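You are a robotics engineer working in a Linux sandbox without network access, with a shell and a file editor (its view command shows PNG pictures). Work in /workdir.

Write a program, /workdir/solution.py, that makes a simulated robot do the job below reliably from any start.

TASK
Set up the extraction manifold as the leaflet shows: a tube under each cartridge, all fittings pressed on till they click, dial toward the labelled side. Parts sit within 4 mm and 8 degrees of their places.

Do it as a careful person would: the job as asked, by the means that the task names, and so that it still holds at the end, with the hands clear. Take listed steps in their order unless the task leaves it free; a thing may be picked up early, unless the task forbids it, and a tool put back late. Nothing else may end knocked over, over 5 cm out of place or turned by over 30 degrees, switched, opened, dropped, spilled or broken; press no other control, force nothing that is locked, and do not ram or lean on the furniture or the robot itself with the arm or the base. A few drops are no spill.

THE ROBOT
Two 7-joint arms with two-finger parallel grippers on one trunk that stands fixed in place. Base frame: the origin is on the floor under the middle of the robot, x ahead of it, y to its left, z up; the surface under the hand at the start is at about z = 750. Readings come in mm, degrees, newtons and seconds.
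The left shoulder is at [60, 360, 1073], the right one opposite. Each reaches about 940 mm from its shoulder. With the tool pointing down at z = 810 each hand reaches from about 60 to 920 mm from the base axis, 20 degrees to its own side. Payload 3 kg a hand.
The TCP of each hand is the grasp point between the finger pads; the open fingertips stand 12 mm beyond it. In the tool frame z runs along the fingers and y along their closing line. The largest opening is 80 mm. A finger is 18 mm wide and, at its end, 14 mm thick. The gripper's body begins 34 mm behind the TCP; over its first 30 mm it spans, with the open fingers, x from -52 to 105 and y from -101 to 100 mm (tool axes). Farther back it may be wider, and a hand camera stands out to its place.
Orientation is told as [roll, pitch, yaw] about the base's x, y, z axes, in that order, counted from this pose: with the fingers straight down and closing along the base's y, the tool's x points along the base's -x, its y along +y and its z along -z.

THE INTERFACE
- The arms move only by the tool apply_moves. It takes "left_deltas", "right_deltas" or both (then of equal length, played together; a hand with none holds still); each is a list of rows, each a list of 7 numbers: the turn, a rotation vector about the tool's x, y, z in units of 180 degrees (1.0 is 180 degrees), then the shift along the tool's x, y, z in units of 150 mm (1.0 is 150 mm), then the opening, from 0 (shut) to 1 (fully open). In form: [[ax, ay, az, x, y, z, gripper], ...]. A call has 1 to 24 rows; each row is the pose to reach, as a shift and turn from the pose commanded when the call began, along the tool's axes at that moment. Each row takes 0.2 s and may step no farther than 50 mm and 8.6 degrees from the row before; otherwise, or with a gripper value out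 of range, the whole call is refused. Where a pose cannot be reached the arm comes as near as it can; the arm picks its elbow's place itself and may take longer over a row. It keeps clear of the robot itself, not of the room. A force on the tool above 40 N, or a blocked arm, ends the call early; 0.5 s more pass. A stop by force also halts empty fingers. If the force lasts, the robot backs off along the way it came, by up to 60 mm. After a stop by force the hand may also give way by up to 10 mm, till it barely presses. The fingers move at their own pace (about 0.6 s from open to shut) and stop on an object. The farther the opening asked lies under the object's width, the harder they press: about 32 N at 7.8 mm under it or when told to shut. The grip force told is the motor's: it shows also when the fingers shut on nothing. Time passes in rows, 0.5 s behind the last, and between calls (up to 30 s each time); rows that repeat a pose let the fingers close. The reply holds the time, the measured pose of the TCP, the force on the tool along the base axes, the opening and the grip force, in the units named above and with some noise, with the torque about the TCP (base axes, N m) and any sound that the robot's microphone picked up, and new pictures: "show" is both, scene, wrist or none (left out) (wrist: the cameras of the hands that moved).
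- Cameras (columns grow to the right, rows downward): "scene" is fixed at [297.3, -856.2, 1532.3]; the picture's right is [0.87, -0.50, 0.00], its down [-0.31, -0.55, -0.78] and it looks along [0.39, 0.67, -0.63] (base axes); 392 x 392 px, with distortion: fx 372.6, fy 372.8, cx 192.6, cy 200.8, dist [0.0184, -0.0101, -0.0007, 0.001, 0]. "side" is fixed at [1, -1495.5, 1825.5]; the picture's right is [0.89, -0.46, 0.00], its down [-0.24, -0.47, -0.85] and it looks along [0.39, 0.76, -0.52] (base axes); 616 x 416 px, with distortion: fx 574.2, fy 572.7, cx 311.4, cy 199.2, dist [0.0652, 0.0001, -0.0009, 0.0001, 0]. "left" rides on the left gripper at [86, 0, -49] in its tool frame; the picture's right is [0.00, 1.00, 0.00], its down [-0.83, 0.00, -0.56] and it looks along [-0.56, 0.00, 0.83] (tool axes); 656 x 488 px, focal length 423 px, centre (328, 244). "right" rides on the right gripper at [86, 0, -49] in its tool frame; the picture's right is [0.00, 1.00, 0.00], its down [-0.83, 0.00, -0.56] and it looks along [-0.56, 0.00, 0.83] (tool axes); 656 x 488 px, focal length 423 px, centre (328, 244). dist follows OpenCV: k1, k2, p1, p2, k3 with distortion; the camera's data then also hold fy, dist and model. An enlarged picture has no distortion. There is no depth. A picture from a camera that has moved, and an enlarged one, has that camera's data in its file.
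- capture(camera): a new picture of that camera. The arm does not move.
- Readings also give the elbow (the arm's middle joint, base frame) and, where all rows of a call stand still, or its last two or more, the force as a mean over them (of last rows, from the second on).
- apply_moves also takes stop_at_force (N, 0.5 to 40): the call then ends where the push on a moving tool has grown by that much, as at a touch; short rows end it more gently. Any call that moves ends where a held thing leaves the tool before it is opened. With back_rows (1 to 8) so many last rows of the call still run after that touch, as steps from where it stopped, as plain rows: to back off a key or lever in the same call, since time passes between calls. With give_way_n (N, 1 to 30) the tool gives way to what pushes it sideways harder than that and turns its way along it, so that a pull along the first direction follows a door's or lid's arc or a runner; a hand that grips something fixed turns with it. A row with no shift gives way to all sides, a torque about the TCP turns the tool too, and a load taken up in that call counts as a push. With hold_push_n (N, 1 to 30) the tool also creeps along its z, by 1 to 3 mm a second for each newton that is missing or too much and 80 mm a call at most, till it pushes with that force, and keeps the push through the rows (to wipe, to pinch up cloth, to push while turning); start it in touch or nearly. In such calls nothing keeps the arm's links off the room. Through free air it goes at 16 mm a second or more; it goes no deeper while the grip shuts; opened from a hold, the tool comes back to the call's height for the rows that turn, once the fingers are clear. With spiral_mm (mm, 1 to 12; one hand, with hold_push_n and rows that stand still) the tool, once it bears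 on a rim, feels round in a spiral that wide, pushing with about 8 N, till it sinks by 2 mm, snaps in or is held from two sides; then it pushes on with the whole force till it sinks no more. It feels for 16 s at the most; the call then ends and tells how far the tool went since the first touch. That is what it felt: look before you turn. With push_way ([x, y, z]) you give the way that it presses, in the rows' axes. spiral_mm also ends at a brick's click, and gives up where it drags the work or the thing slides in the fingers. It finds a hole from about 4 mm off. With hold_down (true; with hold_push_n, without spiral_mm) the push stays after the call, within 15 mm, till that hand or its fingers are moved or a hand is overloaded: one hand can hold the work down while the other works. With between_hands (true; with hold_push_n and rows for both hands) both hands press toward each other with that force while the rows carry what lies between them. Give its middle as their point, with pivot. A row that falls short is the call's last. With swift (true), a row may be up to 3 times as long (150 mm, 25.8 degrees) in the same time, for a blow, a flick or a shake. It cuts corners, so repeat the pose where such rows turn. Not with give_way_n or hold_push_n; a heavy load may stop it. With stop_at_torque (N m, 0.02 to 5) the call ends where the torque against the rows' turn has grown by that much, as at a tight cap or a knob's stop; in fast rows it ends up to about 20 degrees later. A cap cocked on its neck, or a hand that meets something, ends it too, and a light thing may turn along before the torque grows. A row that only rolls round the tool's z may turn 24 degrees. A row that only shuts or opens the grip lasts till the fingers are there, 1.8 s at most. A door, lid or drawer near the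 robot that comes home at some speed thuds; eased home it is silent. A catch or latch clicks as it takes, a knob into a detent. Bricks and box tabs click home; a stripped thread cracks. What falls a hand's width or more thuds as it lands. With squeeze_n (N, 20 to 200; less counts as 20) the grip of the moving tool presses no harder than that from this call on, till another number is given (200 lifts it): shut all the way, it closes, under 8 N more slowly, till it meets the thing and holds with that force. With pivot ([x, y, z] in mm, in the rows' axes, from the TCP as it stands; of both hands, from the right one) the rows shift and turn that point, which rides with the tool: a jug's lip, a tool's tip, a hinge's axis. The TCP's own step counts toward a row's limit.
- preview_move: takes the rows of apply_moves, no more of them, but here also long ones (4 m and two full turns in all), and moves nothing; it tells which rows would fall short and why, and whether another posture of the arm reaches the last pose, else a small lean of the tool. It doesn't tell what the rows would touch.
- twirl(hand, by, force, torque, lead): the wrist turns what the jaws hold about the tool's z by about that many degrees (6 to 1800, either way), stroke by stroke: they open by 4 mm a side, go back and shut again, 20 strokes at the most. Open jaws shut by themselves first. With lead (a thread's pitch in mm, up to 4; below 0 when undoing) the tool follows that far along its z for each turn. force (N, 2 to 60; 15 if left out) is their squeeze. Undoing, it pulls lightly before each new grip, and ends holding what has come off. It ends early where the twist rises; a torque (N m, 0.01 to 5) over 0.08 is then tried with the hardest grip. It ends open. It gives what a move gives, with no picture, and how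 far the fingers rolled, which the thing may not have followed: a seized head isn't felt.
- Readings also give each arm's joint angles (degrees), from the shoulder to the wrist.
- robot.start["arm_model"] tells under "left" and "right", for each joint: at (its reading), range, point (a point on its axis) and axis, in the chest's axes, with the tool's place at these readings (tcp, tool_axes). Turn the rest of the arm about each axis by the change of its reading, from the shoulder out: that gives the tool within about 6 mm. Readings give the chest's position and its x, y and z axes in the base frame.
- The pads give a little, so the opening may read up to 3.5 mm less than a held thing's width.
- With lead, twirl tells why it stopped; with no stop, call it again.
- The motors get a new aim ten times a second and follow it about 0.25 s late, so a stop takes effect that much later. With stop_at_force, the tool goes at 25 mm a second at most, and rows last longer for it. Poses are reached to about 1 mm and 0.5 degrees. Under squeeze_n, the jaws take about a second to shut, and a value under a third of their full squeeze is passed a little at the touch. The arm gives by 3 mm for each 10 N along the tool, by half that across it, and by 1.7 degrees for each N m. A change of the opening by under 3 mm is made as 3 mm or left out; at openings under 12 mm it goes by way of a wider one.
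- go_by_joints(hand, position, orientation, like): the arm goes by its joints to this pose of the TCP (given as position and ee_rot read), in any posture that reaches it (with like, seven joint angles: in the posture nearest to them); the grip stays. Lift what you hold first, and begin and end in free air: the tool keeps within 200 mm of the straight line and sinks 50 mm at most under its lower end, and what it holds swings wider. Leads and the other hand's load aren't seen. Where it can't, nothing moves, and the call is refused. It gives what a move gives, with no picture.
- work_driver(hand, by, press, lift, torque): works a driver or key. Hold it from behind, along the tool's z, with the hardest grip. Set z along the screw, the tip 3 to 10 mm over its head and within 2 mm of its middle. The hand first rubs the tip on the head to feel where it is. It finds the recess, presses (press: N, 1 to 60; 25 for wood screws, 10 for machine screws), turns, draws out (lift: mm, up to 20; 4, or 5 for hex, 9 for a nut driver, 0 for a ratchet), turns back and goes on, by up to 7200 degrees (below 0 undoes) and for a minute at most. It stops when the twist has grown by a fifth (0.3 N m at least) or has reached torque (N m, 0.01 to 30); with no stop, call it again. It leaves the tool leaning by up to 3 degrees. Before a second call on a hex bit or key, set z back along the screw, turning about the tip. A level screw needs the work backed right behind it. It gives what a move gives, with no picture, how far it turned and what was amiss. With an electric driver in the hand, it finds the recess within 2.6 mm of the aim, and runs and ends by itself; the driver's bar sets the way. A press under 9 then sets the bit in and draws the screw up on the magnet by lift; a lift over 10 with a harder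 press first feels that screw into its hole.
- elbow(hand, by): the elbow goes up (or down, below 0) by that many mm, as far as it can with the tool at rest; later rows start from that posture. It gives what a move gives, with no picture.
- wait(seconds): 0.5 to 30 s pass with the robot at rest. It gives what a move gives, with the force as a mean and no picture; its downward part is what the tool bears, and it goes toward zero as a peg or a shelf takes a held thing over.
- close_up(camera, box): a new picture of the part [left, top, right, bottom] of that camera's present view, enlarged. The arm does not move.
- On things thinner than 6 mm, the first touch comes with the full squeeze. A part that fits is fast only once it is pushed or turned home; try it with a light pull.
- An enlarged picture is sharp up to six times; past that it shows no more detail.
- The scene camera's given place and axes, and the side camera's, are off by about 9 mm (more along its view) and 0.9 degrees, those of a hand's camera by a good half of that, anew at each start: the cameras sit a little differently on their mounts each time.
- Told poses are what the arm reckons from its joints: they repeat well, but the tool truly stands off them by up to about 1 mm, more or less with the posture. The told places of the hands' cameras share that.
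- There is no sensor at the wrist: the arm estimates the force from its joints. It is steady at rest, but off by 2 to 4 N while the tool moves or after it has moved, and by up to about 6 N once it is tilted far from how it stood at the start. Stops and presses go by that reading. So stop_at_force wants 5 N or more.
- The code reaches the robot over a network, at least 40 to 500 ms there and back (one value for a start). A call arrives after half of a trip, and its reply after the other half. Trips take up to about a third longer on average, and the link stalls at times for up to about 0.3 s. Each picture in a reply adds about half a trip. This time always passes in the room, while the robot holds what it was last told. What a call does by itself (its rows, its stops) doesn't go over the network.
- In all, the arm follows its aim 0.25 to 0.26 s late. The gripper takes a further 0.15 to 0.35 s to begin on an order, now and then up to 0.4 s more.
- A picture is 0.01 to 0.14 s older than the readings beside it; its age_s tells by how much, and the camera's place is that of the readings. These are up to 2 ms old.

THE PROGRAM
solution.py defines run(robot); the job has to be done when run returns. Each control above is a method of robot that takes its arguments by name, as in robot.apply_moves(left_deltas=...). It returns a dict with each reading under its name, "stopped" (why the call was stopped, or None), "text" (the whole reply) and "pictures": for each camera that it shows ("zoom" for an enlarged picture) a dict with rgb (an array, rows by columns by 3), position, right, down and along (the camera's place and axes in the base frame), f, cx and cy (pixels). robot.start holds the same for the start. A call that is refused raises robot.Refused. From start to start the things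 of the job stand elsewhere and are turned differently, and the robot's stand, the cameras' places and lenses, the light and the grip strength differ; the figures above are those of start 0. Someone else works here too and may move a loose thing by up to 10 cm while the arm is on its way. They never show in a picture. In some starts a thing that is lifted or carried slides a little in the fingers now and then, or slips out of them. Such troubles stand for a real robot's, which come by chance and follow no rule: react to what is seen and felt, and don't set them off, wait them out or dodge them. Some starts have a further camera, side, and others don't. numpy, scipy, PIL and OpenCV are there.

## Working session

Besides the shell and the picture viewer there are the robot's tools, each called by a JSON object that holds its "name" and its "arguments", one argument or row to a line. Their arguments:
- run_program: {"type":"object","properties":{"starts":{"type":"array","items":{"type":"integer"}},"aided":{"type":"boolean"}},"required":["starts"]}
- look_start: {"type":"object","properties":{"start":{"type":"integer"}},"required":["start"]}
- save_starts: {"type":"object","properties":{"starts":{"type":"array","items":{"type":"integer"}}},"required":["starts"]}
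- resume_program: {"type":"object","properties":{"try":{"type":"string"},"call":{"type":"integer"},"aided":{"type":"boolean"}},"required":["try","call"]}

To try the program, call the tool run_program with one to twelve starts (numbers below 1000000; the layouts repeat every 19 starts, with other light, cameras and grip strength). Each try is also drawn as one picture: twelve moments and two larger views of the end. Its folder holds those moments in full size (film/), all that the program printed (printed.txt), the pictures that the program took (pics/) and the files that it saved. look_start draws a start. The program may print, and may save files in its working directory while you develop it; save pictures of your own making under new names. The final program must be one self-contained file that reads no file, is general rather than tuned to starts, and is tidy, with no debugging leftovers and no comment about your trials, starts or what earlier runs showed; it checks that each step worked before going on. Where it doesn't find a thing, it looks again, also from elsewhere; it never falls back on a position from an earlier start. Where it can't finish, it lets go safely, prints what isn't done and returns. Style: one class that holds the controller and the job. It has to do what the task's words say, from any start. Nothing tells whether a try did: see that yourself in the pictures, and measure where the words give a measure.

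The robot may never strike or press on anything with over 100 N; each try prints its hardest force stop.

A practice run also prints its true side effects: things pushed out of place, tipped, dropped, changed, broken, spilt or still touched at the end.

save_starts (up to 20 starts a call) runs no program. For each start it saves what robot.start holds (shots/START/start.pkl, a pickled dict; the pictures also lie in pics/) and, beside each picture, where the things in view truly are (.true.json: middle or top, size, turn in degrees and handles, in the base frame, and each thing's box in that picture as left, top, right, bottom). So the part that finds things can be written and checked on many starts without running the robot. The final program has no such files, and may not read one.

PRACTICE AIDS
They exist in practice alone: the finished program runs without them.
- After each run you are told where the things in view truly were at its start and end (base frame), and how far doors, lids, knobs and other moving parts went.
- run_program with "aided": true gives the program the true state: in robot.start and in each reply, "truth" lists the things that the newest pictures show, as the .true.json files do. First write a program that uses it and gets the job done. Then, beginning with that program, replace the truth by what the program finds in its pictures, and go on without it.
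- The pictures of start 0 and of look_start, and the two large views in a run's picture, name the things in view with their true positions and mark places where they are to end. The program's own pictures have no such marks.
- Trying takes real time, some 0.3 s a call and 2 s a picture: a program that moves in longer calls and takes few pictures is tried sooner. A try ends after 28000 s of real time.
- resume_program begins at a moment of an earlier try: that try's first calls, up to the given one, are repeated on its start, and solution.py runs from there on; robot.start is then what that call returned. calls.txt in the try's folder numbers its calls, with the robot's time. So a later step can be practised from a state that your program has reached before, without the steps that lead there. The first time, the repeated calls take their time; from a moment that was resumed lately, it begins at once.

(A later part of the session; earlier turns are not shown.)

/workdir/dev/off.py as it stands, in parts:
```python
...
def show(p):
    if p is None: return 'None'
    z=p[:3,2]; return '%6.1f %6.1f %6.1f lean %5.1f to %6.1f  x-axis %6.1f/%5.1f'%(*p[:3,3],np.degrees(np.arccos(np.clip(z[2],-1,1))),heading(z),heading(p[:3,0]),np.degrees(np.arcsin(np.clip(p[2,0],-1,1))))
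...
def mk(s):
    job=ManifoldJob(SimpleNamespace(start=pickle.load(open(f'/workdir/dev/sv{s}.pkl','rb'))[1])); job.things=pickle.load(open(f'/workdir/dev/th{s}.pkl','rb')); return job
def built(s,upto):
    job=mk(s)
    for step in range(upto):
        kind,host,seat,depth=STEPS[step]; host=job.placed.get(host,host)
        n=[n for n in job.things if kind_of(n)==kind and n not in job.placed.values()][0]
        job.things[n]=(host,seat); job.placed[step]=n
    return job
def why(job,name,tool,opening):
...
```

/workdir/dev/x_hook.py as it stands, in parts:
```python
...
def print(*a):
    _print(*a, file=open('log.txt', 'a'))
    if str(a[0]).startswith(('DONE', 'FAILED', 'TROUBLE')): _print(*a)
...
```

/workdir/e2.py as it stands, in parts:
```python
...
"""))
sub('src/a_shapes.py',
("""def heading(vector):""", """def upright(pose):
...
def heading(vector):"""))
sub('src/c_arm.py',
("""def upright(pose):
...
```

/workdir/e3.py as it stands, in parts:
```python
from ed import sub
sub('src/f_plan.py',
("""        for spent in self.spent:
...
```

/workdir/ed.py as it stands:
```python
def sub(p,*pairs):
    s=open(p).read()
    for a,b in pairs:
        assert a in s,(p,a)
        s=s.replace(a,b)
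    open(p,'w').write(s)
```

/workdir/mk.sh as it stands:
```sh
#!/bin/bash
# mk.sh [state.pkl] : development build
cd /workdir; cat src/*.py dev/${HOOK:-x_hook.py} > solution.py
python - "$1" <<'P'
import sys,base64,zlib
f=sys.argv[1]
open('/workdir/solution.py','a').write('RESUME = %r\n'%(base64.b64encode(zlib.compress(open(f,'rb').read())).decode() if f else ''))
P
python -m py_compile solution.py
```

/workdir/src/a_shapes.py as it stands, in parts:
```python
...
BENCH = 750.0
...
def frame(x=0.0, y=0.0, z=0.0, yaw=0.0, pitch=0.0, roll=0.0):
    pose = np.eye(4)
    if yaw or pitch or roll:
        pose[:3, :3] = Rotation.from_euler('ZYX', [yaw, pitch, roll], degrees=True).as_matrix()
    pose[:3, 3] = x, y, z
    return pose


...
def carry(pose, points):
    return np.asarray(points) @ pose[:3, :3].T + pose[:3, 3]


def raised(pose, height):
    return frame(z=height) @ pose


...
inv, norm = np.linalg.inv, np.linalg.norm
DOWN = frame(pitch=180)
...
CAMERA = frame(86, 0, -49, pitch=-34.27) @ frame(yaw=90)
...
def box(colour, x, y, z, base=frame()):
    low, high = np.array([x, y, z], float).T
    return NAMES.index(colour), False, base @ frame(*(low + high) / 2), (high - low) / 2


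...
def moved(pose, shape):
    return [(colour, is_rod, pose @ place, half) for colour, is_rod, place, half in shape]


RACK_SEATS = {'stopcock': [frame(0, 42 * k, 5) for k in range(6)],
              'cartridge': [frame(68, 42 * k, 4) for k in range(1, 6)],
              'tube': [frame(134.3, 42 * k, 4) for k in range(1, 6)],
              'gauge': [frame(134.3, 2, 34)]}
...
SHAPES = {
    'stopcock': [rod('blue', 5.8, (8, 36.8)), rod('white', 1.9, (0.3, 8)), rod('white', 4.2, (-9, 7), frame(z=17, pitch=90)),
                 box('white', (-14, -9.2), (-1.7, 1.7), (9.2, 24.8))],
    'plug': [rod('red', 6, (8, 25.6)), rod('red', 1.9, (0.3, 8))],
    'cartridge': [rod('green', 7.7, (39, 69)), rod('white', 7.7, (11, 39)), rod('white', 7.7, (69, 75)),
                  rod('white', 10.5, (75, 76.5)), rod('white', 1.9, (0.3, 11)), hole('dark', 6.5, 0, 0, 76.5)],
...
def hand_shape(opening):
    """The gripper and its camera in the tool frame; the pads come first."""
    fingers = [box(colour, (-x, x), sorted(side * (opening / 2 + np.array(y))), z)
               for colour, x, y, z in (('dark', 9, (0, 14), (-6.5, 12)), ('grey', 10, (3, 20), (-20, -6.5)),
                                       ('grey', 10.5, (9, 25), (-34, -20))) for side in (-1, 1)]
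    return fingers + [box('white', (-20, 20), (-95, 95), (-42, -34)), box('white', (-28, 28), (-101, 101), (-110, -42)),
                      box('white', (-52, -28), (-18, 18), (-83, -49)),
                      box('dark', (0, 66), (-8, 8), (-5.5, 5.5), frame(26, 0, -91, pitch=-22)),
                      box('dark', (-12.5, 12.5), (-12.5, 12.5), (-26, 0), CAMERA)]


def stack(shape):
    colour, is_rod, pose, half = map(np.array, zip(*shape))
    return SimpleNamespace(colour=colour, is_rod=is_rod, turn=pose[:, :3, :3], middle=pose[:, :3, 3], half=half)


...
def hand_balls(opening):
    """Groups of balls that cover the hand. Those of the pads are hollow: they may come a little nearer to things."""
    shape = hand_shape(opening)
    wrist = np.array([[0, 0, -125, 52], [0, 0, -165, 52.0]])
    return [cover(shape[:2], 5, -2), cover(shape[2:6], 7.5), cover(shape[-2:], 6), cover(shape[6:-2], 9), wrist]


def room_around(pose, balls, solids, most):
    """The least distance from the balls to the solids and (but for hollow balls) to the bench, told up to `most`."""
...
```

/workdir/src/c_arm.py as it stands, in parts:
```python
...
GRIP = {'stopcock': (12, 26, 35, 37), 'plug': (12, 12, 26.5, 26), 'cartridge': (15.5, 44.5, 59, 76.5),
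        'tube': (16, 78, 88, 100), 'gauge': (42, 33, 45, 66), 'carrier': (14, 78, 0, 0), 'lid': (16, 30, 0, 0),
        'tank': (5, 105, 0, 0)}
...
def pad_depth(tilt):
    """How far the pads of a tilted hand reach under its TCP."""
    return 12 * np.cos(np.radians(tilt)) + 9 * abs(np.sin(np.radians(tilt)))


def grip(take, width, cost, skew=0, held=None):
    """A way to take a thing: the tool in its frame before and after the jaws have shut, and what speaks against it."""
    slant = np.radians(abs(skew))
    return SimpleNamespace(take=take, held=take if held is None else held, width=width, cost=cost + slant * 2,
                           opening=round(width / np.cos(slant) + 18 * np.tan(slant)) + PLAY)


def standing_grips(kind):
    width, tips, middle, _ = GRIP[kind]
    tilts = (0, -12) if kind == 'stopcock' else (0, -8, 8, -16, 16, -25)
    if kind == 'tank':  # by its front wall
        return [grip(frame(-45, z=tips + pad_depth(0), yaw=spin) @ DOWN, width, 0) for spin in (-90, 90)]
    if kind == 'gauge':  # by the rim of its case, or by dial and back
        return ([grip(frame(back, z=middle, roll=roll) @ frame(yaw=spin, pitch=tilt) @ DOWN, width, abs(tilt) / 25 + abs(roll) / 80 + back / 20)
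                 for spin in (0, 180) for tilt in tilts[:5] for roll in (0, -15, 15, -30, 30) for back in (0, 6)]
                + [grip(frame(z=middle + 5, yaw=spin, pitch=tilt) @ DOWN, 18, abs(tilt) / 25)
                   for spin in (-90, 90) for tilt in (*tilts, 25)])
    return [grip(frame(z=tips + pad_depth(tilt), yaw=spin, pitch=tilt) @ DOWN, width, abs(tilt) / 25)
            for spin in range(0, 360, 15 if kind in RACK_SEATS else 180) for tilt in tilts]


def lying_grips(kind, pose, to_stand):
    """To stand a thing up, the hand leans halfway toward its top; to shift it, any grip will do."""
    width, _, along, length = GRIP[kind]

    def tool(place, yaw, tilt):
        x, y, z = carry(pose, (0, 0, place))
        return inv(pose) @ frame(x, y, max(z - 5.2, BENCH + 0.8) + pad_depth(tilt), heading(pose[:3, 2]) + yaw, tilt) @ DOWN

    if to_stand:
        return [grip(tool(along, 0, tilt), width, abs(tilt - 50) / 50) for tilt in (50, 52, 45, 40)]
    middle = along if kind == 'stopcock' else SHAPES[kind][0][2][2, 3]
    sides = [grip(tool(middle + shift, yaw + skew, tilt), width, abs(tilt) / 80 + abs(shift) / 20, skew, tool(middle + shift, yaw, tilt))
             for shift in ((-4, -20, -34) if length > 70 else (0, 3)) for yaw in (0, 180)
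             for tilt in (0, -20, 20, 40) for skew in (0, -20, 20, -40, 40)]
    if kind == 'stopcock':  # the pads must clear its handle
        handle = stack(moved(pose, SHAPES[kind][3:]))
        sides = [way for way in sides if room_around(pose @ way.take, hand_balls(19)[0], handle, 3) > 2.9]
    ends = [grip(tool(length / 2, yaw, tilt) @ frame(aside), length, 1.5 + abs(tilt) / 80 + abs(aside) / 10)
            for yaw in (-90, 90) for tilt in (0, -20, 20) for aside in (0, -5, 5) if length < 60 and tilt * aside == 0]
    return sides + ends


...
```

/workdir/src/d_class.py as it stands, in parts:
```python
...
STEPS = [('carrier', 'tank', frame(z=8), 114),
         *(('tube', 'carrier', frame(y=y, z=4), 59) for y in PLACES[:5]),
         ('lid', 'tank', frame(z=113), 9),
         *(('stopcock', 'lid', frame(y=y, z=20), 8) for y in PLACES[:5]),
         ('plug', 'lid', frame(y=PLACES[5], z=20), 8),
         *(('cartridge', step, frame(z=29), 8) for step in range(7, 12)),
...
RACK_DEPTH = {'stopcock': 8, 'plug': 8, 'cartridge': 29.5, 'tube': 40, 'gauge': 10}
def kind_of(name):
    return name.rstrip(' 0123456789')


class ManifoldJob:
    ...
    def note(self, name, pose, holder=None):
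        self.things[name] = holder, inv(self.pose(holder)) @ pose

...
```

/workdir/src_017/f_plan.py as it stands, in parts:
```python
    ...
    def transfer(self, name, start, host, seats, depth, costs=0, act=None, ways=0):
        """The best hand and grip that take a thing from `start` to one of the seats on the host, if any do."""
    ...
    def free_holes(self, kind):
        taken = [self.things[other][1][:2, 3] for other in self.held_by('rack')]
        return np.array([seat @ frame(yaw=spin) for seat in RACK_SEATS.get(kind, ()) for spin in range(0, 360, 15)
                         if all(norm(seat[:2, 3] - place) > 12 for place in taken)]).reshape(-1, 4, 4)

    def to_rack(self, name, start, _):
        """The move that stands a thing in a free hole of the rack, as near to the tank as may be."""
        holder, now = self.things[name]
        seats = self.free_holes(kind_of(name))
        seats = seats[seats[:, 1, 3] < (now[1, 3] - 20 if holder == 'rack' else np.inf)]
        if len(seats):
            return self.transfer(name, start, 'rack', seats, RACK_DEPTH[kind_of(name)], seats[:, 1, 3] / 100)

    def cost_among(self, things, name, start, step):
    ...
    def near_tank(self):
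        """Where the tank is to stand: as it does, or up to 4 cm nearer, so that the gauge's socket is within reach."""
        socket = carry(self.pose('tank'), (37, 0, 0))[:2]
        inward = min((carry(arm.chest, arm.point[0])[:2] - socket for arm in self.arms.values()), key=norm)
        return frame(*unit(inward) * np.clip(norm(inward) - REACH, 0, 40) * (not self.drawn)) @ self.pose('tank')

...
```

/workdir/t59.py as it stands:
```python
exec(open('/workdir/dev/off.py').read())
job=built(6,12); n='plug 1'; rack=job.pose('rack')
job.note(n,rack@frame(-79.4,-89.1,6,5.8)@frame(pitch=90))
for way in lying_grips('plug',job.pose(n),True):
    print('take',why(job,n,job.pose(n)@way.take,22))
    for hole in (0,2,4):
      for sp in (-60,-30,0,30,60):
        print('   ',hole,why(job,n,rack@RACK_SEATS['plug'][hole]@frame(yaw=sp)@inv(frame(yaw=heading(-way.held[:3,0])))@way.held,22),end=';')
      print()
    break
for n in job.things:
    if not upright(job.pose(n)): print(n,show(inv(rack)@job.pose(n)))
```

```bash
cd /workdir && export OMP_NUM_THREADS=1 OPENBLAS_NUM_THREADS=1 && python - <<'E'
from ed import sub
sub('src/a_shapes.py',("box('dark', (-12.5, 12.5), (-12.5, 12.5), (-26, 0), CAMERA)","box('dark', (-12, 12), (-12, 12), (-25, -1), CAMERA)"))
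E
python t59.py | head -12; (python t21.py 0 1 2 3 4 5 6 7 8 9 > o1.txt &  python t21.py 10 11 12 13 14 15 16 17 18 > o2.txt; wait); cat o1.txt o2.txt | cut -c1-420
```

```text
take 6/50 l1 r1 g4:tank -17.8 g4:lid -20.1
    0 -60/-40 l1 r1 g2:bench 2.5 g3:cartridge 1 2.8 g3:cartridge 2 -1.0;    0 -30/-40 l1 r0 g2:bench 2.5;    0 0/-40 l1 r1 g2:bench 2.5;    0 30/-40 l1 r1 g2:bench 2.5;    0 60/-40 l1 r1 g2:bench 2.5;
    2 -60/-40 l1 r0 g2:bench 2.5 g3:cartridge 3 2.8;    2 -30/-40 l1 r0 g2:bench 2.5;    2 0/-40 l1 r1 g2:bench 2.5;    2 30/-40 l0 r1 g2:bench 2.5;    2 60/-40 l1 r1 g2:bench 2.5 g3:cartridge 1 3.0;
    4 -60/-40 l1 r0 g2:bench 2.5;    4 -30/-40 l1 r1 g2:bench 2.5;    4 0/-40 l1 r1 g2:bench 2.5;    4 30/-40 l1 r1 g2:bench 2.5;    4 60/-40 l0 r1 g2:bench 2.5 g3:cartridge 2 -1.0 g3:cartridge 3 2.9;
cartridge 4   77.3  297.8    7.4 lean  88.1 to  -14.4  x-axis  -13.1/-88.1
cartridge 5 -110.9 -195.6    8.0 lean  88.1 to   12.5  x-axis   10.8/-88.1
plug 1  -79.4  -89.1    6.0 lean  90.0 to    5.8  x-axis    5.8/-90.0
0 rack 662,-16 t 37 39 ta R 86/-0>86/-0 @83,-189 0.1 DRAW 26 | ga1 L 179/0r30>-90/0r30 @134,2 13.2 | ga1 R 88/8r-15>-152/8r-15 @134,2 4.0 | ga1 R -150/8>-4/8 1.6
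1 rack 662,-115 t 31 37 tu5 R 45/-25>-75/-25 @139,-40 20.5 PUSH st -42,-11 | tu5 R -75/-25>-45/-25 @103,-57 14.2 PUSH st -42,0 | st5 R -160/40>90/41 @-80,-112 5.7 | ta R 90/0>90/0 @97,-197 0.1 DRAW 10 | ga1 R -90/-0>30/-0 @134,2 1.3 | ga1 R 120/8>-0/8 0.8
2 rack 560,-16 t 21 34 tu5 R 45/-16>15/-16 @19,-287 7.3 PUSH pl -23,40 | st2 L 59/20>-1/20 @-80,112 4.3 | ca3 R 75/-8>-15/-8 @7,-233 0.6 PUSH pl -42,0 | ga1 R -0/8>-1/8 0.8
3 rack 564,35 t 32 32 ga1 L -90/-0>-60/0 @134,2 1.2 | ga1 R 30/8>1/8 0.9
4 rack 462,-16 t 21 31 st3 L -15/-20>-15/-20 @-86,-202 4.7 | ga1 R -4/15r-16>-4/15r-16 1.1
5 rack 513,84 t 22 35 tu5 L -45/-0>-15/0 @38,-86 6.5 PUSH pl -42,11 | ca3 R 135/-0>-15/0 @1,-61 0.1 PUSH pl -38,-22 | ga1 L -8/14r-31>-12/14r-31 2.3
6 rack 512,-17 t 21 31 ga1 R -0/8>-4/8 0.8
7 rack 611,-65 t 15 29 ga1 R -0/8>0/8 0.8
8 rack 663,-66 t 27 34 ta R 90/0>90/0 @92,-197 0.1 DRAW 16 | ga1 R -90/8>120/8 @134,2 2.8 | ga1 R -150/8>-0/8 1.7
9 rack 562,-116 t 21 34 tu5 R 75/0>135/-0 @39,-58 5.7 PUSH st -31,-31 | ca3 R 45/0>75/-0 @-45,53 3.9 PUSH st -41,11 | ga1 R -2/7r-15>-5/8r-15 2.5
10 rack 562,-66 t 31 42 tu5 L -60/0>-90/-0 @135,-36 17.7 PUSH ca -42,0 | tu5 L -90/-0>-90/-0 @97,-36 12.8 PUSH ca -42,0 | tu5 L -90/-0>-90/-0 @59,-36 8.8 PUSH ca -42,0 | tu5 L -90/-0>180/-0 @6,-143 6.2 PUSH st -11,-41 | ca3 R 45/-0>-15/0 @4,-55 5.5 PUSH st -44,0 | st5 L -151/20>-81/20 @-77,23 4.3 | ca3 L -45/0>-45/-0 @108,293 11.8 PUSH pl -44,0 | ca3 L -45/-0>-45/-0 @70,293 6.8 PUSH pl -44,0 | ca3 L -45/-0>-45/-0 @32
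11 rack 513,34 t 21 32 tu5 L -60/0>-30/-0 @47,-85 4.1 PUSH st -42,0 | FAIL no plug can be reached -116.2 -219.6    5.6 lean  89.8 to  -10.2  | ga1 R -2/8r-15>-3/8r-15 2.0
12 rack 462,83 t 25 36 tu5 L -60/0>-90/-0 @86,-33 11.4 PUSH st -40,-23 | tu5 L -45/8>180/8 @50,-195 5.2 PUSH st -45,12 | ca3 R 135/-0>15/-0 @-4,-258 -1.2 PUSH pl -46,0 | FAIL no plug can be reached  -75.9 -249.0    6.1 lean  90.2 to  -44.8  | ga1 L -4/15r-15>-7/15r-16 1.1
13 rack 563,-16 t 21 33 pl1 L 91/20>-29/20 @-72,15 4.5 | ga1 R -0/8>2/8 0.9
14 rack 663,36 t 50 45 tu5 L -60/-16>-60/-16 @137,-35 18.6 PUSH ca -42,0 | tu5 L -60/-16>-90/-16 @99,-35 12.8 PUSH ca -42,0 | tu5 L -90/-16>-90/-16 @61,-35 8.0 PUSH ca -42,0 | ta R 88/-0>88/-0 @73,-206 0.3 DRAW 38 | FAIL no tube can be reached  134.3   42.0    4.0 lean   0.0 to  -18.0  | ga1 L 0/-16>-90/-16 @134,2 4.9 | ga1 L -90/0r15>-120/0r15 @134,2 3.4 | ca3 L -45/-0>-45/-0 @-27,264 2.1 PUSH ca -22,-38 | ga1 R -11
15 rack 512,84 t 19 30 ga1 L -2/8r-15>-8/8r-15 1.9
16 rack 512,-65 t 22 33 tu5 L -60/-0>-90/-0 @120,-34 16.4 PUSH st -41,-11 | ga1 R -4/15r-16>-4/15r-16 1.3
17 rack 613,-66 t 28 31 ga1 R -1/-0r-15>90/-0r-15 @134,2 1.4 | ga1 R 90/16>-2/16 0.8
18 rack 661,-16 t 33 38 ta R 91/0>91/0 @87,-208 0.1 DRAW 25 | ga1 R -91/16>-150/16 @134,2 4.3 | ca3 R 75/-16>15/-16 @-16,-230 -0.6 PUSH pl -40,23 | ga1 R -58/8r15>3/8r15 2.6
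```

```bash
cd /workdir && export OMP_NUM_THREADS=1 OPENBLAS_NUM_THREADS=1 && cat > t60.py <<'E'
exec(open('/workdir/dev/off.py').read())
job=built(6,12); rack=job.pose('rack')
none=stack(moved(frame(5000),SHAPES['plug']))
for kind in ('plug','stopcock'):
  pose=frame(400,0,BENCH+6,0)@frame(pitch=90)
  width,_,along,length=GRIP[kind]
  for tilt in (45,48,50,52,54,56,58,60):
    x,y,z=carry(pose,(0,0,along)); tool=frame(x,y,max(z-5.2,BENCH+.8)+pad_depth(tilt),0,tilt)@DOWN
    held=inv(pose)@tool
    t2=frame(500,0,BENCH+5)@held
    rk=stack(moved(frame(500,0,BENCH),SHAPES['rack']))
    f=lambda t,s:[round(room_around(t,g,s,30),1) for g in hand_balls(22)]
    t3=frame(500,0,BENCH+5)@frame(yaw=180)@held
    print(kind,tilt,f(tool,none),f(t2,rk),f(t3,rk))
E
python t60.py; python t21.py 11 12 | cut -c1-1500;  python t21.py 14 | cut -c1-2500
```

```text
plug 45 [30, np.float64(13.2), 30, np.float64(13.5), 30] [np.float64(5.7), np.float64(16.0), np.float64(-6.3), 30, 30] [np.float64(5.7), np.float64(5.0), np.float64(-6.3), np.float64(7.8), np.float64(23.9)]
plug 48 [30, np.float64(12.4), 30, np.float64(9.7), 30] [np.float64(5.6), np.float64(16.6), np.float64(-1.1), 30, 30] [np.float64(5.6), np.float64(6.3), np.float64(-1.1), np.float64(9.9), np.float64(28.5)]
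plug 50 [30, np.float64(11.9), 30, np.float64(7.1), 30] [np.float64(5.5), np.float64(17.1), np.float64(2.5), 30, 30] [np.float64(5.5), np.float64(7.1), np.float64(-1.0), np.float64(11.2), 30]
plug 52 [30, np.float64(11.4), 30, np.float64(4.5), 30] [np.float64(5.5), np.float64(17.5), np.float64(6.0), 30, 30] [np.float64(5.5), np.float64(7.9), np.float64(-1.0), np.float64(12.5), 30]
plug 54 [30, np.float64(10.9), 30, np.float64(1.9), 30] [np.float64(5.5), np.float64(17.9), np.float64(9.6), 30, 30] [np.float64(5.5), np.float64(8.5), np.float64(-1.0), np.float64(13.8), 30]
plug 56 [30, np.float64(10.3), 30, np.float64(-0.7), 30] [np.float64(5.5), np.float64(18.3), np.float64(13.3), 30, 30] [np.float64(5.5), np.float64(9.0), np.float64(-1.0), np.float64(15.0), 30]
plug 58 [30, np.float64(9.8), 30, np.float64(-3.3), np.float64(29.0)] [np.float64(5.6), np.float64(18.7), np.float64(16.9), 30, 30] [np.float64(5.6), np.float64(9.6), np.float64(-1.0), np.float64(16.2), 30]
plug 60 [30, np.float64(9.2), 30, np.float64(-5.9), np.float64(25.1)] [np.float64(5.6), np.float64(19.1), np.float64(20.6), 30, 30] [np.float64(5.6), np.float64(10.2), np.float64(-1.0), np.float64(17.4), 30]
stopcock 45 [30, np.float64(13.2), 30, np.float64(13.5), 30] [np.float64(14.2), np.float64(24.5), np.float64(2.2), 30, 30] [np.float64(14.2), np.float64(11.2), np.float64(-1.0), np.float64(16.3), 30]
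stopcock 48 [30, np.float64(12.4), 30, np.float64(9.7), 30] [np.float64(14.1), np.float64(25.1), np.float64(7.4), 30, 30] [np.float64(14.1), np.float64(12.0), np.float64(-1.0), np.float64(18.4), 30]
stopcock 50 [30, np.float64(11.9), 30, np.float64(7.1), 30] [np.float64(14.0), np.float64(25.6), np.float64(11.0), 30, 30] [np.float64(14.0), np.float64(12.6), np.float64(-1.0), np.float64(19.7), 30]
stopcock 52 [30, np.float64(11.4), 30, np.float64(4.5), 30] [np.float64(14.0), np.float64(26.0), np.float64(14.5), 30, 30] [np.float64(14.0), np.float64(13.0), np.float64(-1.0), np.float64(21.0), 30]
stopcock 54 [30, np.float64(10.9), 30, np.float64(1.9), 30] [np.float64(14.0), np.float64(26.4), np.float64(18.1), 30, 30] [np.float64(14.0), np.float64(13.3), np.float64(-1.0), np.float64(22.3), 30]
stopcock 56 [30, np.float64(10.3), 30, np.float64(-0.7), 30] [np.float64(14.0), np.float64(26.8), np.float64(21.8), 30, 30] [np.float64(14.0), np.float64(13.6), np.float64(-1.0), np.float64(23.5), 30]
stopcock 58 [30, np.float64(9.8), 30, np.float64(-3.3), np.float64(29.0)] [np.float64(14.1), np.float64(27.2), np.float64(25.4), 30, 30] [np.float64(14.1), np.float64(14.0), np.float64(-1.0), np.float64(24.7), 30]
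stopcock 60 [30, np.float64(9.2), 30, np.float64(-5.9), np.float64(25.1)] [np.float64(14.1), np.float64(27.6), np.float64(29.1), 30, 30] [np.float64(14.1), np.float64(14.4), np.float64(-1.0), np.float64(25.9), 30]
11 rack 513,34 t 20 32 tu5 L -60/0>-30/-0 @47,-85 4.1 PUSH st -42,0 | tu5 L -30/-0>-60/0 @134,210 2.1 | ca R -0/0>-1/0 0.4 | tu1 R 75/0>89/-0 0.6 | tu2 R 90/0>89/-0 0.6 | tu3 R 90/0>89/-0 0.6 | tu4 L -60/0>-91/0 0.8 | tu5 L -75/-8>-91/-8 1.0 | li R -0/-0>-1/0 0.4 | st4 R 97/52>13/-38 @0,0 1.4 | st4 R 60/-0>149/-0 0.2 | st5 R 178/50>9/-40 @0,0 1.9 | st5 R 0/-0>89/-0 0.2 | st1 L -133/52>-3/-38 @0,0 2.1 | st1 L -180/0>-76/0 0.3 | st3 R -21/-0>99/-0 @-76,23 1.7 | st3 R 99/50>12/-40 @0,0 1.1 | st3 R 0/-0>89/-0 0.2 | st2 R 23/0>113/0 @-71,-21 1.5 | st2 R 113/50>12/-40 @0,0 1.1 | st2 R 0/-0>89/-0 0.2 | FAIL no plug can be reached -116.2 -219.6    5.6 lean  89.8 to  -10.2  | ca1 R 135/0>74/-0 0.1 | ca2 R 90/0>74/-0 0.1 | ca5 L 37/0>-83/-1 @-86,9 2.6 | ca5 L -83/52>-90/-36 @68,42 1.0 | ca5 L -45/0>-91/0 0.1 | ca4 L -124/-0>-94/1 @-76,9 1.8 | ca4 L -94/52>-90/-36 @68,42 1.0 | ca4 R 135/-0>59/-0 0.3 | ca3 R 135/0>74/-0 0.1 | ga1 R -2/8r-15>-3/8r-15 2.0
12 rack 462,83 t 23 36 st1 L -32/-20>118/-21 @-69,-20 2.6 | tu5 L -60/0>-90/-0 @86,-33 11.4 PUSH st -40,-23 | tu5 L -90/-0>-45/-0 @134,210 2.2 | st3 R 179/50>14/-40 @0,0 2.0 | tu5 L -45/8>180/8 @50,-195 5.2 PUSH st -45,12 | tu5 L 180/8>-45/8 @134,210 2.1 | st5 L 13/-0>-77/-1 @-85,-203 2.4 | ca R -1/-0>-2/0 0.5 | tu1 R 90/0>88/0 0.6 | tu2 R 90/0>88/0 0.6 | tu3 R 90/0>88/0 0.6 | tu4 L -60/0>-92/-0 0.8 | tu5 L -45/-0>-92/-0 0.6 | li R -1/-0>-2/0 0.4 | st3 R 45/-0>133/0 0.2 | st5 R -77/50>10/-40 @0,0 1.6 | st5 R 30/-0>118/0 0.2 | st1 R 118/50>10/-40 @0,0 1.3 | st1 R 15/-0>103/0 0.2 | st2 R 10/-0>-170/0 @-76,-22 3.8 | st2 R 100/50>16/-40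 @0,0 1.2 | st2 R 45/-0>103/0 0.2 | st4 R -23/-0>97/0 @-77,-22 2.1 | st4 R 97/50>12/-40 @0,0 1.2 | st4 R 30/-0>118/0 0.2 | ca3 R 135/-0>15/-0 @-4,-258 -1.2 PUSH pl -46,0 | ca3 R 15/-0>90/0 @68,126 1.4 | ca4 R 107/50>-15/-37 @68,168 2.3 | FAIL no plug can be reached  -75.9 -249.0    6.1 lean  90.2 to  -44.8  | ca1 R 135/-0>73/0 0.1 | ca2 R 90/-0>73/0 0.2 | ca3 R 135/0>73/0 0.1 | ca5 L -89/52>-75/-35 @68,42 1.6 | ca5 L -45/-0>-92/-0 0.2 | ca4 L -30/-0>-92/-0 0.2 | ga1 L -4/15r-15>-7/15r-16 1.1
14 rack 663,36 t 46 45 st1 R 89/40>89/40 @-80,22 1.7 | st5 R 135/20>45/20 @-64,-74 1.6 | tu5 L -60/-16>-60/-16 @137,-35 18.6 PUSH ca -42,0 | tu5 L -60/-16>-90/-16 @99,-35 12.8 PUSH ca -42,0 | tu5 L -90/-16>-90/-16 @61,-35 8.0 PUSH ca -42,0 | tu5 L -90/-16>-60/-16 @134,210 2.2 | ca4 L -15/-0>-135/-1 @-42,-142 3.9 | ta R 88/-0>88/-0 @73,-206 0.3 DRAW 38 | ca R 22/0>-2/-0 0.1 | tu1 L -90/-16>-92/-16 1.9 | tu2 L -75/-25>-92/-25 1.9 | tu3 L -60/0>-75/0 @134,42 0.7 | tu4 L -60/0>-60/0 @134,84 1.0 | tu5 L -60/0>-60/0 @134,126 1.4 | FAIL no tube can be reached  134.3   42.0    4.0 lean   0.0 to  -18.0  | tu4 L -60/0>-75/0 @134,42 0.7 | tu4 R 60/-25>88/-25 2.3 | tu5 L -60/0>-75/0 @134,42 0.9 | tu5 R 60/-25>88/-25 2.3 | ga1 L 0/-16>-90/-16 @134,2 4.9 | ga1 L -90/0r15>-120/0r15 @134,2 3.4 | li R 22/-0>-2/-0 0.3 | st5 L -135/50>-17/-40 @0,0 1.6 | st5 R 60/-0>178/0 0.4 | st1 L -91/50>-16/-40 @0,0 1.0 | st1 R -15/0>103/-0 0.5 | st2 L -127/50>-17/-40 @0,0 1.2 | st2 R -15/0>103/-0 0.5 | st3 L 93/50>-7/-41 @0,0 1.2 | st3 R -15/0>88/-0 0.5 | st4 L 58/50>-3/-41 @0,0 1.1 | st4 R -15/0>88/-0 0.5 | pl1 L 96/52>-15/-38 @0,0 2.0 | pl1 R 165/-0>58/-0 0.7 | ca1 L -75/-16>-62/-16 1.0 | ca2 R 75/-16>73/-16 1.1 | ca4 L -135/52>-90/-36 @68,42 1.2 | ca4 R 30/-8>73/-8 0.7 | ca3 L -45/-0>-45/-0 @-27,264 2.1 PUSH ca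 -22,-38 | ca3 L -45/-0>-45/0 @68,42 0.5 | ca5 L -106/-0>-76/1 @-67,-52 2.1 | ca5 R 104/50>-15/-38 @68,84 1.7 | ca3 R 30/-8>58/-8 1.1 | ca5 R 15/-16>73/-16 0.9 | ga1 R -112/14r31>6/14r31 2.8
```

```bash
cd /workdir && export OMP_NUM_THREADS=1 OPENBLAS_NUM_THREADS=1 && python - <<'E'
from ed import sub
sub('src/f_plan.py',) if 0 else None
sub('src/c_arm.py',("abs(tilt - 50) / 50) for tilt in (50, 52, 45, 40)]","abs(tilt - 51) / 50) for tilt in (51, 52.5, 46, 40)]"))
E
cat > t61.py <<'E'
exec(open('/workdir/dev/off.py').read())
job=mk(14); job.note('tank',job.near_tank()); job.drawn=True
for step in range(3):
    kind,host,seat,depth=STEPS[step]; host=job.placed.get(host,host)
    n=[n for n in job.things if kind_of(n)==kind and n not in job.placed.values()][0]
    job.things[n]=(host,seat); job.placed[step]=n
print(show(job.pose('tank')))
n='tube 3'; goal=job.pose('carrier')@STEPS[3][2]
for tilt in (0,-8,-16,-25,-32):
  for spin in (-120,-105,-90,-75,-60,-45,0,45,60,75,90,105,120):
    tool=goal@frame(z=78+pad_depth(tilt),yaw=spin,pitch=tilt)@DOWN
    w=why(job,n,tool,26)
    if 'l1' in w or 'r1' in w: print(w,'| up',why(job,n,raised(tool,74),26),'| back',why(job,n,tool@frame(z=-60),26))
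E
python t61.py
```

```text
 736.6 -170.6  750.0 lean   0.0 to -115.0  x-axis   -1.9/  0.0
-92/0 l0 r1 | up -92/0 l0 r1 | back -92/0 l0 r1
-77/0 l0 r1 g1:tank 3.1 | up -77/0 l0 r1 | back -77/0 l0 r1
-62/0 l0 r1 g0:carrier 3.7 g1:carrier 1.6 | up -62/0 l0 r1 | back -62/0 l0 r1
-47/0 l0 r1 g0:carrier 1.0 g1:carrier -1.0 g1:tube 2 2.2 | up -47/0 l0 r1 | back -47/0 l0 r1
-2/-0 l0 r1 g0:carrier 1.0 g0:tube 2 1.0 g1:carrier -1.0 g1:tube 2 -1.0 | up -2/-0 l0 r1 | back -2/-0 l0 r1
43/-0 l0 r1 g0:carrier 1.0 g1:carrier -1.0 g1:tube 2 2.2 | up 43/-0 l0 r1 | back 43/-0 l0 r1
58/-0 l0 r1 g0:carrier 3.7 g1:carrier 1.6 | up 58/-0 l0 r1 | back 58/-0 l0 r1
73/-0 l0 r1 g1:tank 3.1 | up 73/-0 l0 r1 | back 73/-0 l0 r1
88/-0 l0 r1 | up 88/-0 l0 r1 | back 88/-0 l0 r1
103/-0 l0 r1 g1:tank 3.1 | up 103/-0 l0 r1 | back 103/-0 l0 r1
118/-0 l0 r1 g0:carrier 3.7 g1:carrier 1.6 | up 118/-0 l0 r1 | back 118/-0 l0 r1
-92/-8 l0 r1 | up -92/-8 l0 r1 | back -92/-8 l0 r1
-77/-8 l0 r1 g1:tank 2.4 | up -77/-8 l0 r1 | back -77/-8 l0 r1
-62/-8 l0 r1 g0:carrier 2.3 g1:tank 3.0 g1:carrier 3.1 | up -62/-8 l0 r1 | back -62/-8 l0 r1
-47/-8 l0 r1 g0:carrier 1.0 g1:carrier 1.8 g1:tube 2 1.4 | up -47/-8 l0 r1 | back -47/-8 l0 r1
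-2/-8 l0 r1 g0:carrier 1.0 g0:tube 2 1.0 g1:carrier -1.0 g1:tube 2 -1.0 | up -2/-8 l0 r1 | back -2/-8 l0 r1
43/-8 l0 r1 g0:carrier 1.0 g0:tube 2 3.6 g1:carrier -1.0 g1:tube 2 3.2 | up 43/-8 l0 r1 | back 43/-8 l0 r1
58/-8 l0 r1 g0:carrier 3.0 g1:tank 3.0 g1:carrier 0.9 | up 58/-8 l0 r1 | back 58/-8 l0 r1
73/-8 l0 r1 g1:tank 2.4 | up 73/-8 l0 r1 | back 73/-8 l0 r1
88/-8 l0 r1 | up 88/-8 l0 r1 | back 88/-8 l0 r1
103/-8 l0 r1 g1:tank 2.4 | up 103/-8 l0 r1 | back 103/-8 l0 r1
118/-8 l0 r1 g0:carrier 3.0 g1:tank 3.0 g1:carrier 0.9 | up 118/-8 l0 r1 | back 118/-8 l0 r1
-77/-16 l0 r1 g1:tank 1.8 | up -77/-16 l0 r1 | back -77/-16 l1 r1
-62/-16 l1 r1 g0:carrier 1.0 g1:tank 1.8 | up -62/-16 l1 r1 | back -62/-16 l1 r1
-47/-16 l1 r1 g0:carrier 1.0 g0:tube 2 3.8 g1:carrier 3.8 g1:tube 2 0.8 | up -47/-16 l1 r1 | back -47/-16 l1 r1
-2/-16 l0 r1 g0:carrier 1.0 g0:tube 2 1.0 g1:carrier 0.1 g1:tube 2 -1.0 | up -2/-16 l0 r1 | back -2/-16 l1 r1
43/-16 l0 r1 g0:carrier 1.0 g0:tube 2 2.2 g1:carrier -1.0 | up 43/-16 l0 r1 | back 43/-16 l0 r1
58/-16 l0 r1 g0:carrier 2.4 g1:tank 1.8 g1:carrier 0.4 g2:tank -1.0 | up 58/-16 l0 r1 | back 58/-16 l0 r1
73/-16 l0 r1 g1:tank 1.8 g1:carrier 3.7 g2:tank 2.7 | up 73/-16 l0 r1 | back 73/-16 l0 r1
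88/-16 l0 r1 | up 88/-16 l0 r1 | back 88/-16 l0 r1
103/-16 l0 r1 g1:tank 1.8 g1:carrier 3.7 g2:tank 2.7 | up 103/-16 l0 r1 | back 103/-16 l0 r1
118/-16 l0 r1 g0:carrier 2.4 g1:tank 1.8 g1:carrier 0.4 g2:tank -1.0 | up 118/-16 l0 r1 | back 118/-16 l0 r1
-77/-25 l1 r1 g1:tank 1.1 | up -77/-25 l1 r1 | back -77/-25 l1 r1
-62/-25 l1 r1 g0:carrier 1.0 g1:tank 0.6 g1:tube 2 2.3 g2:tank 1.8 | up -62/-25 l1 r1 | back -62/-25 l1 r1
-47/-25 l1 r1 g0:carrier 1.0 g0:tube 2 3.4 g1:tank 2.8 g1:tube 2 0.5 | up -47/-25 l1 r1 | back -47/-25 l1 r1
-2/-25 l1 r1 g0:carrier 1.0 g0:tube 2 1.0 g1:carrier -1.0 g1:tube 2 -1.0 | up -2/-25 l1 r1 | back -2/-25 l1 r1
43/-25 l0 r1 g0:carrier 1.0 g0:tube 2 1.0 g1:tank 2.8 g1:carrier -1.0 | up 43/-25 l0 r1 | back 43/-25 l0 r1
58/-25 l0 r1 g0:carrier 2.0 g1:tank 0.6 g1:carrier 0.1 g2:tank -1.0 | up 58/-25 l0 r1 | back 58/-25 l0 r1
73/-25 l0 r1 g1:tank 1.1 g1:carrier 3.3 g2:tank -1.0 | up 73/-25 l0 r1 | back 73/-25 l0 r1
88/-25 l0 r1 g2:tank -1.0 | up 88/-25 l0 r1 | back 88/-25 l0 r1
103/-25 l0 r1 g1:tank 1.1 g1:carrier 3.3 g2:tank -1.0 | up 103/-25 l0 r1 | back 103/-25 l0 r1
118/-25 l0 r1 g0:carrier 2.0 g1:tank 0.6 g1:carrier 0.1 g2:tank -1.0 | up 118/-25 l0 r1 | back 118/-25 l0 r1
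-92/-32 l1 r0 g3:tank 1.2 | up -92/-32 l1 r0 | back -92/-32 l1 r0
-77/-32 l1 r1 g0:carrier 3.4 g1:tank 0.3 g3:tank 1.2 | up -77/-32 l1 r1 | back -77/-32 l1 r1
-62/-32 l1 r1 g0:carrier 1.0 g1:tank -1.0 g1:tube 2 1.2 g2:tank 2.3 g3:tank 1.2 | up -62/-32 l1 r1 | back -62/-32 l1 r1
-47/-32 l1 r1 g0:carrier 1.0 g0:tube 2 3.2 g1:tank 0.3 g1:tube 2 -1.0 g3:tank 1.2 | up -47/-32 l1 r1 | back -47/-32 l1 r1
-2/-32 l1 r1 g0:carrier 1.0 g0:tube 2 1.0 g1:carrier -1.0 g1:tube 2 -1.0 g3:tank 1.2 | up -2/-32 l1 r1 | back -2/-32 l1 r1
43/-32 l0 r1 g0:carrier 1.0 g0:tube 2 1.0 g1:tank 0.3 g1:carrier -1.0 g3:tank 1.2 | up 43/-32 l0 r1 | back 43/-32 l0 r1
58/-32 l0 r1 g0:carrier 1.0 g1:tank -1.0 g1:carrier -1.0 g2:tank -1.0 g3:tank 1.2 | up 58/-32 l0 r1 | back 58/-32 l0 r1
73/-32 l0 r1 g1:tank 0.3 g1:carrier 1.9 g2:tank -1.0 g3:tank 1.2 | up 73/-32 l0 r1 | back 73/-32 l0 r1
88/-32 l0 r1 g2:tank -1.0 g3:tank 1.2 | up 88/-32 l0 r1 | back 88/-32 l0 r1
103/-32 l0 r1 g1:tank 0.3 g1:carrier 1.9 g2:tank -1.0 g3:tank 1.2 | up 103/-32 l0 r1 | back 103/-32 l0 r1
118/-32 l0 r1 g0:carrier 1.0 g1:tank -1.0 g1:carrier -1.0 g2:tank -1.0 g3:tank 1.2 | up 118/-32 l0 r1 | back 118/-32 l0 r1
```

```bash
cd /workdir && export OMP_NUM_THREADS=1 OPENBLAS_NUM_THREADS=1 && python - <<'E'
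from ed import sub
sub('src/c_arm.py',("(0, -8, 8, -16, 16, -25)","(0, -8, 8, -16, 16, -21, -25)"))
E
(python t21.py 0 1 2 3 4 5 6 7 8 9 > o1.txt &  python t21.py 10 11 12 13 14 15 16 17 18 > o2.txt; wait); cat o1.txt o2.txt | cut -c1-60; grep -o "FAIL[^|]*" o1.txt o2.txt; grep "^14" o2.txt
```

```text
0 rack 662,-16 t 41 39 ta R 86/-0>86/-0 @83,-189 0.1 DRAW 26
1 rack 662,-115 t 30 36 tu5 R 45/-25>-75/-25 @139,-40 20.5 P
2 rack 560,-16 t 21 31 pl1 R 5/-20>125/-20 @-66,-170 4.5 | s
3 rack 564,35 t 34 32 ga1 L -90/-0>-60/0 @134,2 1.2 | ga1 R 
4 rack 462,-16 t 21 31 st3 L -15/-20>-15/-20 @-86,-202 4.9 |
5 rack 513,84 t 20 32 pl1 R -7/-20>-127/-20 @-67,-190 4.8 | 
6 rack 512,-17 t 20 30 ga1 R -0/8>-4/8 0.8
7 rack 611,-65 t 17 29 ga1 R -0/8>0/8 0.8
8 rack 663,-66 t 29 34 ta R 90/0>90/0 @92,-197 0.1 DRAW 16 |
9 rack 562,-116 t 23 34 tu5 R 75/0>135/-0 @39,-58 5.7 PUSH s
10 rack 562,-66 t 33 39 tu5 L -60/0>-90/-0 @135,-36 17.7 PUS
11 rack 513,34 t 26 34 tu5 L -60/0>-30/-0 @47,-85 4.1 PUSH s
12 rack 462,83 t 26 36 tu5 L -60/0>-90/-0 @86,-33 11.4 PUSH 
13 rack 563,-16 t 23 33 pl1 L 91/20>-29/20 @-72,15 4.1 | ga1
14 rack 663,36 t 51 45 tu5 L -60/-16>-60/-16 @137,-35 18.6 P
15 rack 512,84 t 19 30 ga1 L -2/8r-15>-8/8r-15 1.9
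16 rack 512,-65 t 22 33 tu5 L -60/-0>-90/-0 @120,-34 16.4 PU
17 rack 613,-66 t 29 31 ga1 R -1/-0r-15>90/-0r-15 @134,2 1.4
18 rack 661,-16 t 35 37 ta R 91/0>91/0 @87,-208 0.1 DRAW 25 
o2.txt:FAIL no tube can be reached  134.3   42.0    4.0 lean   0.0 to  -18.0  
14 rack 663,36 t 51 45 tu5 L -60/-16>-60/-16 @137,-35 18.6 PUSH ca -42,0 | tu5 L -60/-16>-90/-16 @99,-35 12.8 PUSH ca -42,0 | tu5 L -90/-16>-90/-16 @61,-35 8.0 PUSH ca -42,0 | ta R 88/-0>88/-0 @73,-206 0.3 DRAW 38 | FAIL no tube can be reached  134.3   42.0    4.0 lean   0.0 to  -18.0  | ga1 L 0/-16>-90/-16 @134,2 4.9 | ga1 L -90/0r15>-120/0r15 @134,2 3.4 | ca3 L -45/-0>-45/-0 @-27,264 2.1 PUSH ca -22,-38 | ga1 R -112/14r31>6/14r31 2.8
```

```bash
cd /workdir && export OMP_NUM_THREADS=1 OPENBLAS_NUM_THREADS=1 && python - <<'E'
from ed import sub
sub('src/c_arm.py',("(0, -8, 8, -16, 16, -21, -25)","(0, -8, 8, -16, 16, -25)"))
sub('src/f_plan.py',("""        return np.array([seat @ frame(yaw=spin) for seat in RACK_SEATS.get(kind, ()) for spin in range(0, 360, step)
""","""        seats = RACK_SEATS.get(kind, []) + RACK_SEATS['cartridge'] * (kind == 'tube')
        return np.array([seat @ frame(yaw=spin) for seat in seats for spin in range(0, 360, step)
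"""),
("""        holder, now = self.things[name]
        seats = self.free_holes(kind_of(name))
        seats = seats[seats[:, 1, 3] < (now[1, 3] - 20 if holder == 'rack' else np.inf)]
        if len(seats):
            return self.transfer(name, start, 'rack', seats, RACK_DEPTH[kind_of(name)], seats[:, 1, 3] / 100)
""","""        kind, (holder, now) = kind_of(name), self.things[name]
        seats = self.free_holes(kind)
        seats = seats[seats[:, :2, 3].sum(1) < (now[:2, 3].sum() - 20 if holder == 'rack' else np.inf)]
        if len(seats):
            costs = seats[:, 1, 3] / 100 + np.abs(seats[:, 0, 3] - RACK_SEATS[kind][0][0, 3]) / 20
            return self.transfer(name, start, 'rack', seats, RACK_DEPTH[kind], costs)
"""))
E
python t21.py 14 | cut -c1-1500; ./mk.sh
```

```text
14 rack 663,36 t 52 46 st1 R 89/40>89/40 @-80,22 1.8 | st5 R 135/20>45/20 @-64,-74 1.6 | tu5 L -60/-16>-60/-16 @137,-35 18.6 PUSH ca -42,0 | tu5 L -60/-16>-90/-16 @99,-35 12.8 PUSH ca -42,0 | tu5 L -90/-16>-90/-16 @61,-35 8.0 PUSH ca -42,0 | tu5 L -90/-16>-60/-16 @134,210 2.2 | ca4 L -15/-0>-135/-1 @-42,-142 3.9 | ta R 88/-0>88/-0 @73,-206 0.3 DRAW 38 | ca R 22/0>-2/-0 0.1 | tu1 L -90/-16>-92/-16 1.9 | tu2 L -75/-25>-92/-25 1.9 | tu3 L -60/0>-75/0 @134,42 0.7 | tu4 L -60/0>-60/0 @134,84 1.0 | tu5 L -60/0>-60/0 @134,126 1.4 | tu5 L -60/0>-60/0 @68,168 5.1 | FAIL no tube can be reached  134.3   42.0    4.0 lean   0.0 to  -18.0  | tu4 L -60/0>-75/0 @134,42 0.7 | tu4 R 60/-25>88/-25 2.3 | tu5 L -60/0>-75/0 @134,42 0.9 | tu5 R 60/-25>88/-25 2.3 | ga1 L 0/-16>-90/-16 @134,2 4.9 | ga1 L -90/0r15>-120/0r15 @134,2 3.4 | li R 22/-0>-2/-0 0.3 | st5 L -135/51>-17/-39 @0,0 1.8 | st5 R 60/-0>178/0 0.4 | st1 L -91/51>-16/-39 @0,0 1.1 | st1 R -15/0>103/-0 0.5 | st2 L -127/51>-17/-39 @0,0 1.3 | st2 R -15/0>103/-0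 0.5 | st3 L 93/51>-7/-40 @0,0 1.3 | st3 R -15/0>88/-0 0.5 | st4 L 58/51>-18/-40 @0,0 1.2 | st4 R -15/0>103/-0 0.5 | pl1 L 96/51>-15/-39 @0,0 2.1 | pl1 R 165/-0>58/-0 0.7 | ca1 L -75/-16>-62/-16 1.0 | ca2 R 75/-16>73/-16 1.1 | ca4 L -135/51>-90/-37 @68,42 1.2 | ca4 R 30/-8>73/-8 0.7 | ca3 L -45/-0>-45/-0 @-27,264 2.1 PUSH ca -22,-38 | ca3 L -45/-0>-45/0 @68,42 0.5 | ca5 L 74/-0>-106/-1 @-65,7 2.0 | ca5 L -106/51>-90/-37 @68,84 1.3 | ca3 R 30/-8>58/-8 1.3 | ca5 R 15/-16>73/-16 0.9 | ga
```

```bash
cd /workdir && export OMP_NUM_THREADS=1 OPENBLAS_NUM_THREADS=1 && python - <<'E'
from ed import sub
sub('src/f_plan.py',("""        seats = RACK_SEATS.get(kind, []) + RACK_SEATS['cartridge'] * (kind == 'tube')
        return np.array([seat @ frame(yaw=spin) for seat in seats for spin in range(0, 360, step)
""","""        return np.array([seat @ frame(yaw=spin) for seat in RACK_SEATS.get(kind, ()) for spin in range(0, 360, step)
"""),
("""        kind, (holder, now) = kind_of(name), self.things[name]
        seats = self.free_holes(kind)
        seats = seats[seats[:, :2, 3].sum(1) < (now[:2, 3].sum() - 20 if holder == 'rack' else np.inf)]
        if len(seats):
            costs = seats[:, 1, 3] / 100 + np.abs(seats[:, 0, 3] - RACK_SEATS[kind][0][0, 3]) / 20
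            return self.transfer(name, start, 'rack', seats, RACK_DEPTH[kind], costs)
""","""        holder, now = self.things[name]
        seats = self.free_holes(kind_of(name))
        seats = seats[seats[:, 1, 3] < (now[1, 3] - 20 if holder == 'rack' else np.inf)]
        if len(seats):
            return self.transfer(name, start, 'rack', seats, RACK_DEPTH[kind_of(name)], seats[:, 1, 3] / 100)
"""))
sub('src/c_arm.py',("""    return [grip(frame(z=tips + pad_depth(tilt), yaw=spin, pitch=tilt) @ DOWN, width, abs(tilt) / 25)
            for spin in range(0, 360, 15 if kind in RACK_SEATS else 180) for tilt in tilts]
""","""    holds = [(tilt, 0) for tilt in tilts] + [(-25, 6)] * (kind == 'tube')
    return [grip(frame(z=tips + higher + pad_depth(tilt), yaw=spin, pitch=tilt) @ DOWN, width, abs(tilt) / 25 + higher / 12)
            for spin in range(0, 360, 15 if kind in RACK_SEATS else 180) for tilt, higher in holds]
"""))
E
python t21.py 14 | cut -c1-900; ./mk.sh
```

```text
14 rack 663,36 t 44 42 st1 R 89/40>89/40 @-80,22 1.8 | st5 R 135/20>45/20 @-64,-74 1.6 | tu5 L -60/-16>-60/-16 @137,-35 18.6 PUSH ca -42,0 | tu5 L -60/-16>-90/-16 @99,-35 12.8 PUSH ca -42,0 | tu5 L -90/-16>-90/-16 @61,-35 8.0 PUSH ca -42,0 | tu5 L -90/-16>-60/-16 @134,210 2.2 | ca4 L -15/-0>-135/-1 @-42,-142 3.9 | ta R 88/-0>88/-0 @73,-206 0.3 DRAW 38 | ca R 22/0>-2/-0 0.1 | tu1 L -90/-16>-92/-16 1.9 | tu2 L -75/-25>-92/-25 1.9 | tu3 L -75/-25>-77/-25 2.8 | tu4 L -60/0>-75/0 @134,42 0.7 | tu4 R 60/-25>88/-25 2.3 | tu5 L -60/0>-75/0 @134,42 0.9 | tu5 R 60/-25>88/-25 2.3 | ga1 L 0/-16>-90/-16 @134,2 4.9 | ga1 L -90/0r15>-120/0r15 @134,2 3.4 | li R 22/-0>-2/-0 0.3 | st5 L -135/51>-17/-39 @0,0 1.8 | st5 R 60/-0>178/0 0.4 | st1 L -91/51>-16/-39 @0,0 1.1 | st1 R -15/0>103/-0 0.5 | st2 L -127/51>-17/-39 @0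,0 1.3 | st2 R -15/0>103/-0 0.5 | st3 L 93/51>-7/-40 @0,0 1.3 | st3 R -15/0>88/-0 0.5 | st
```

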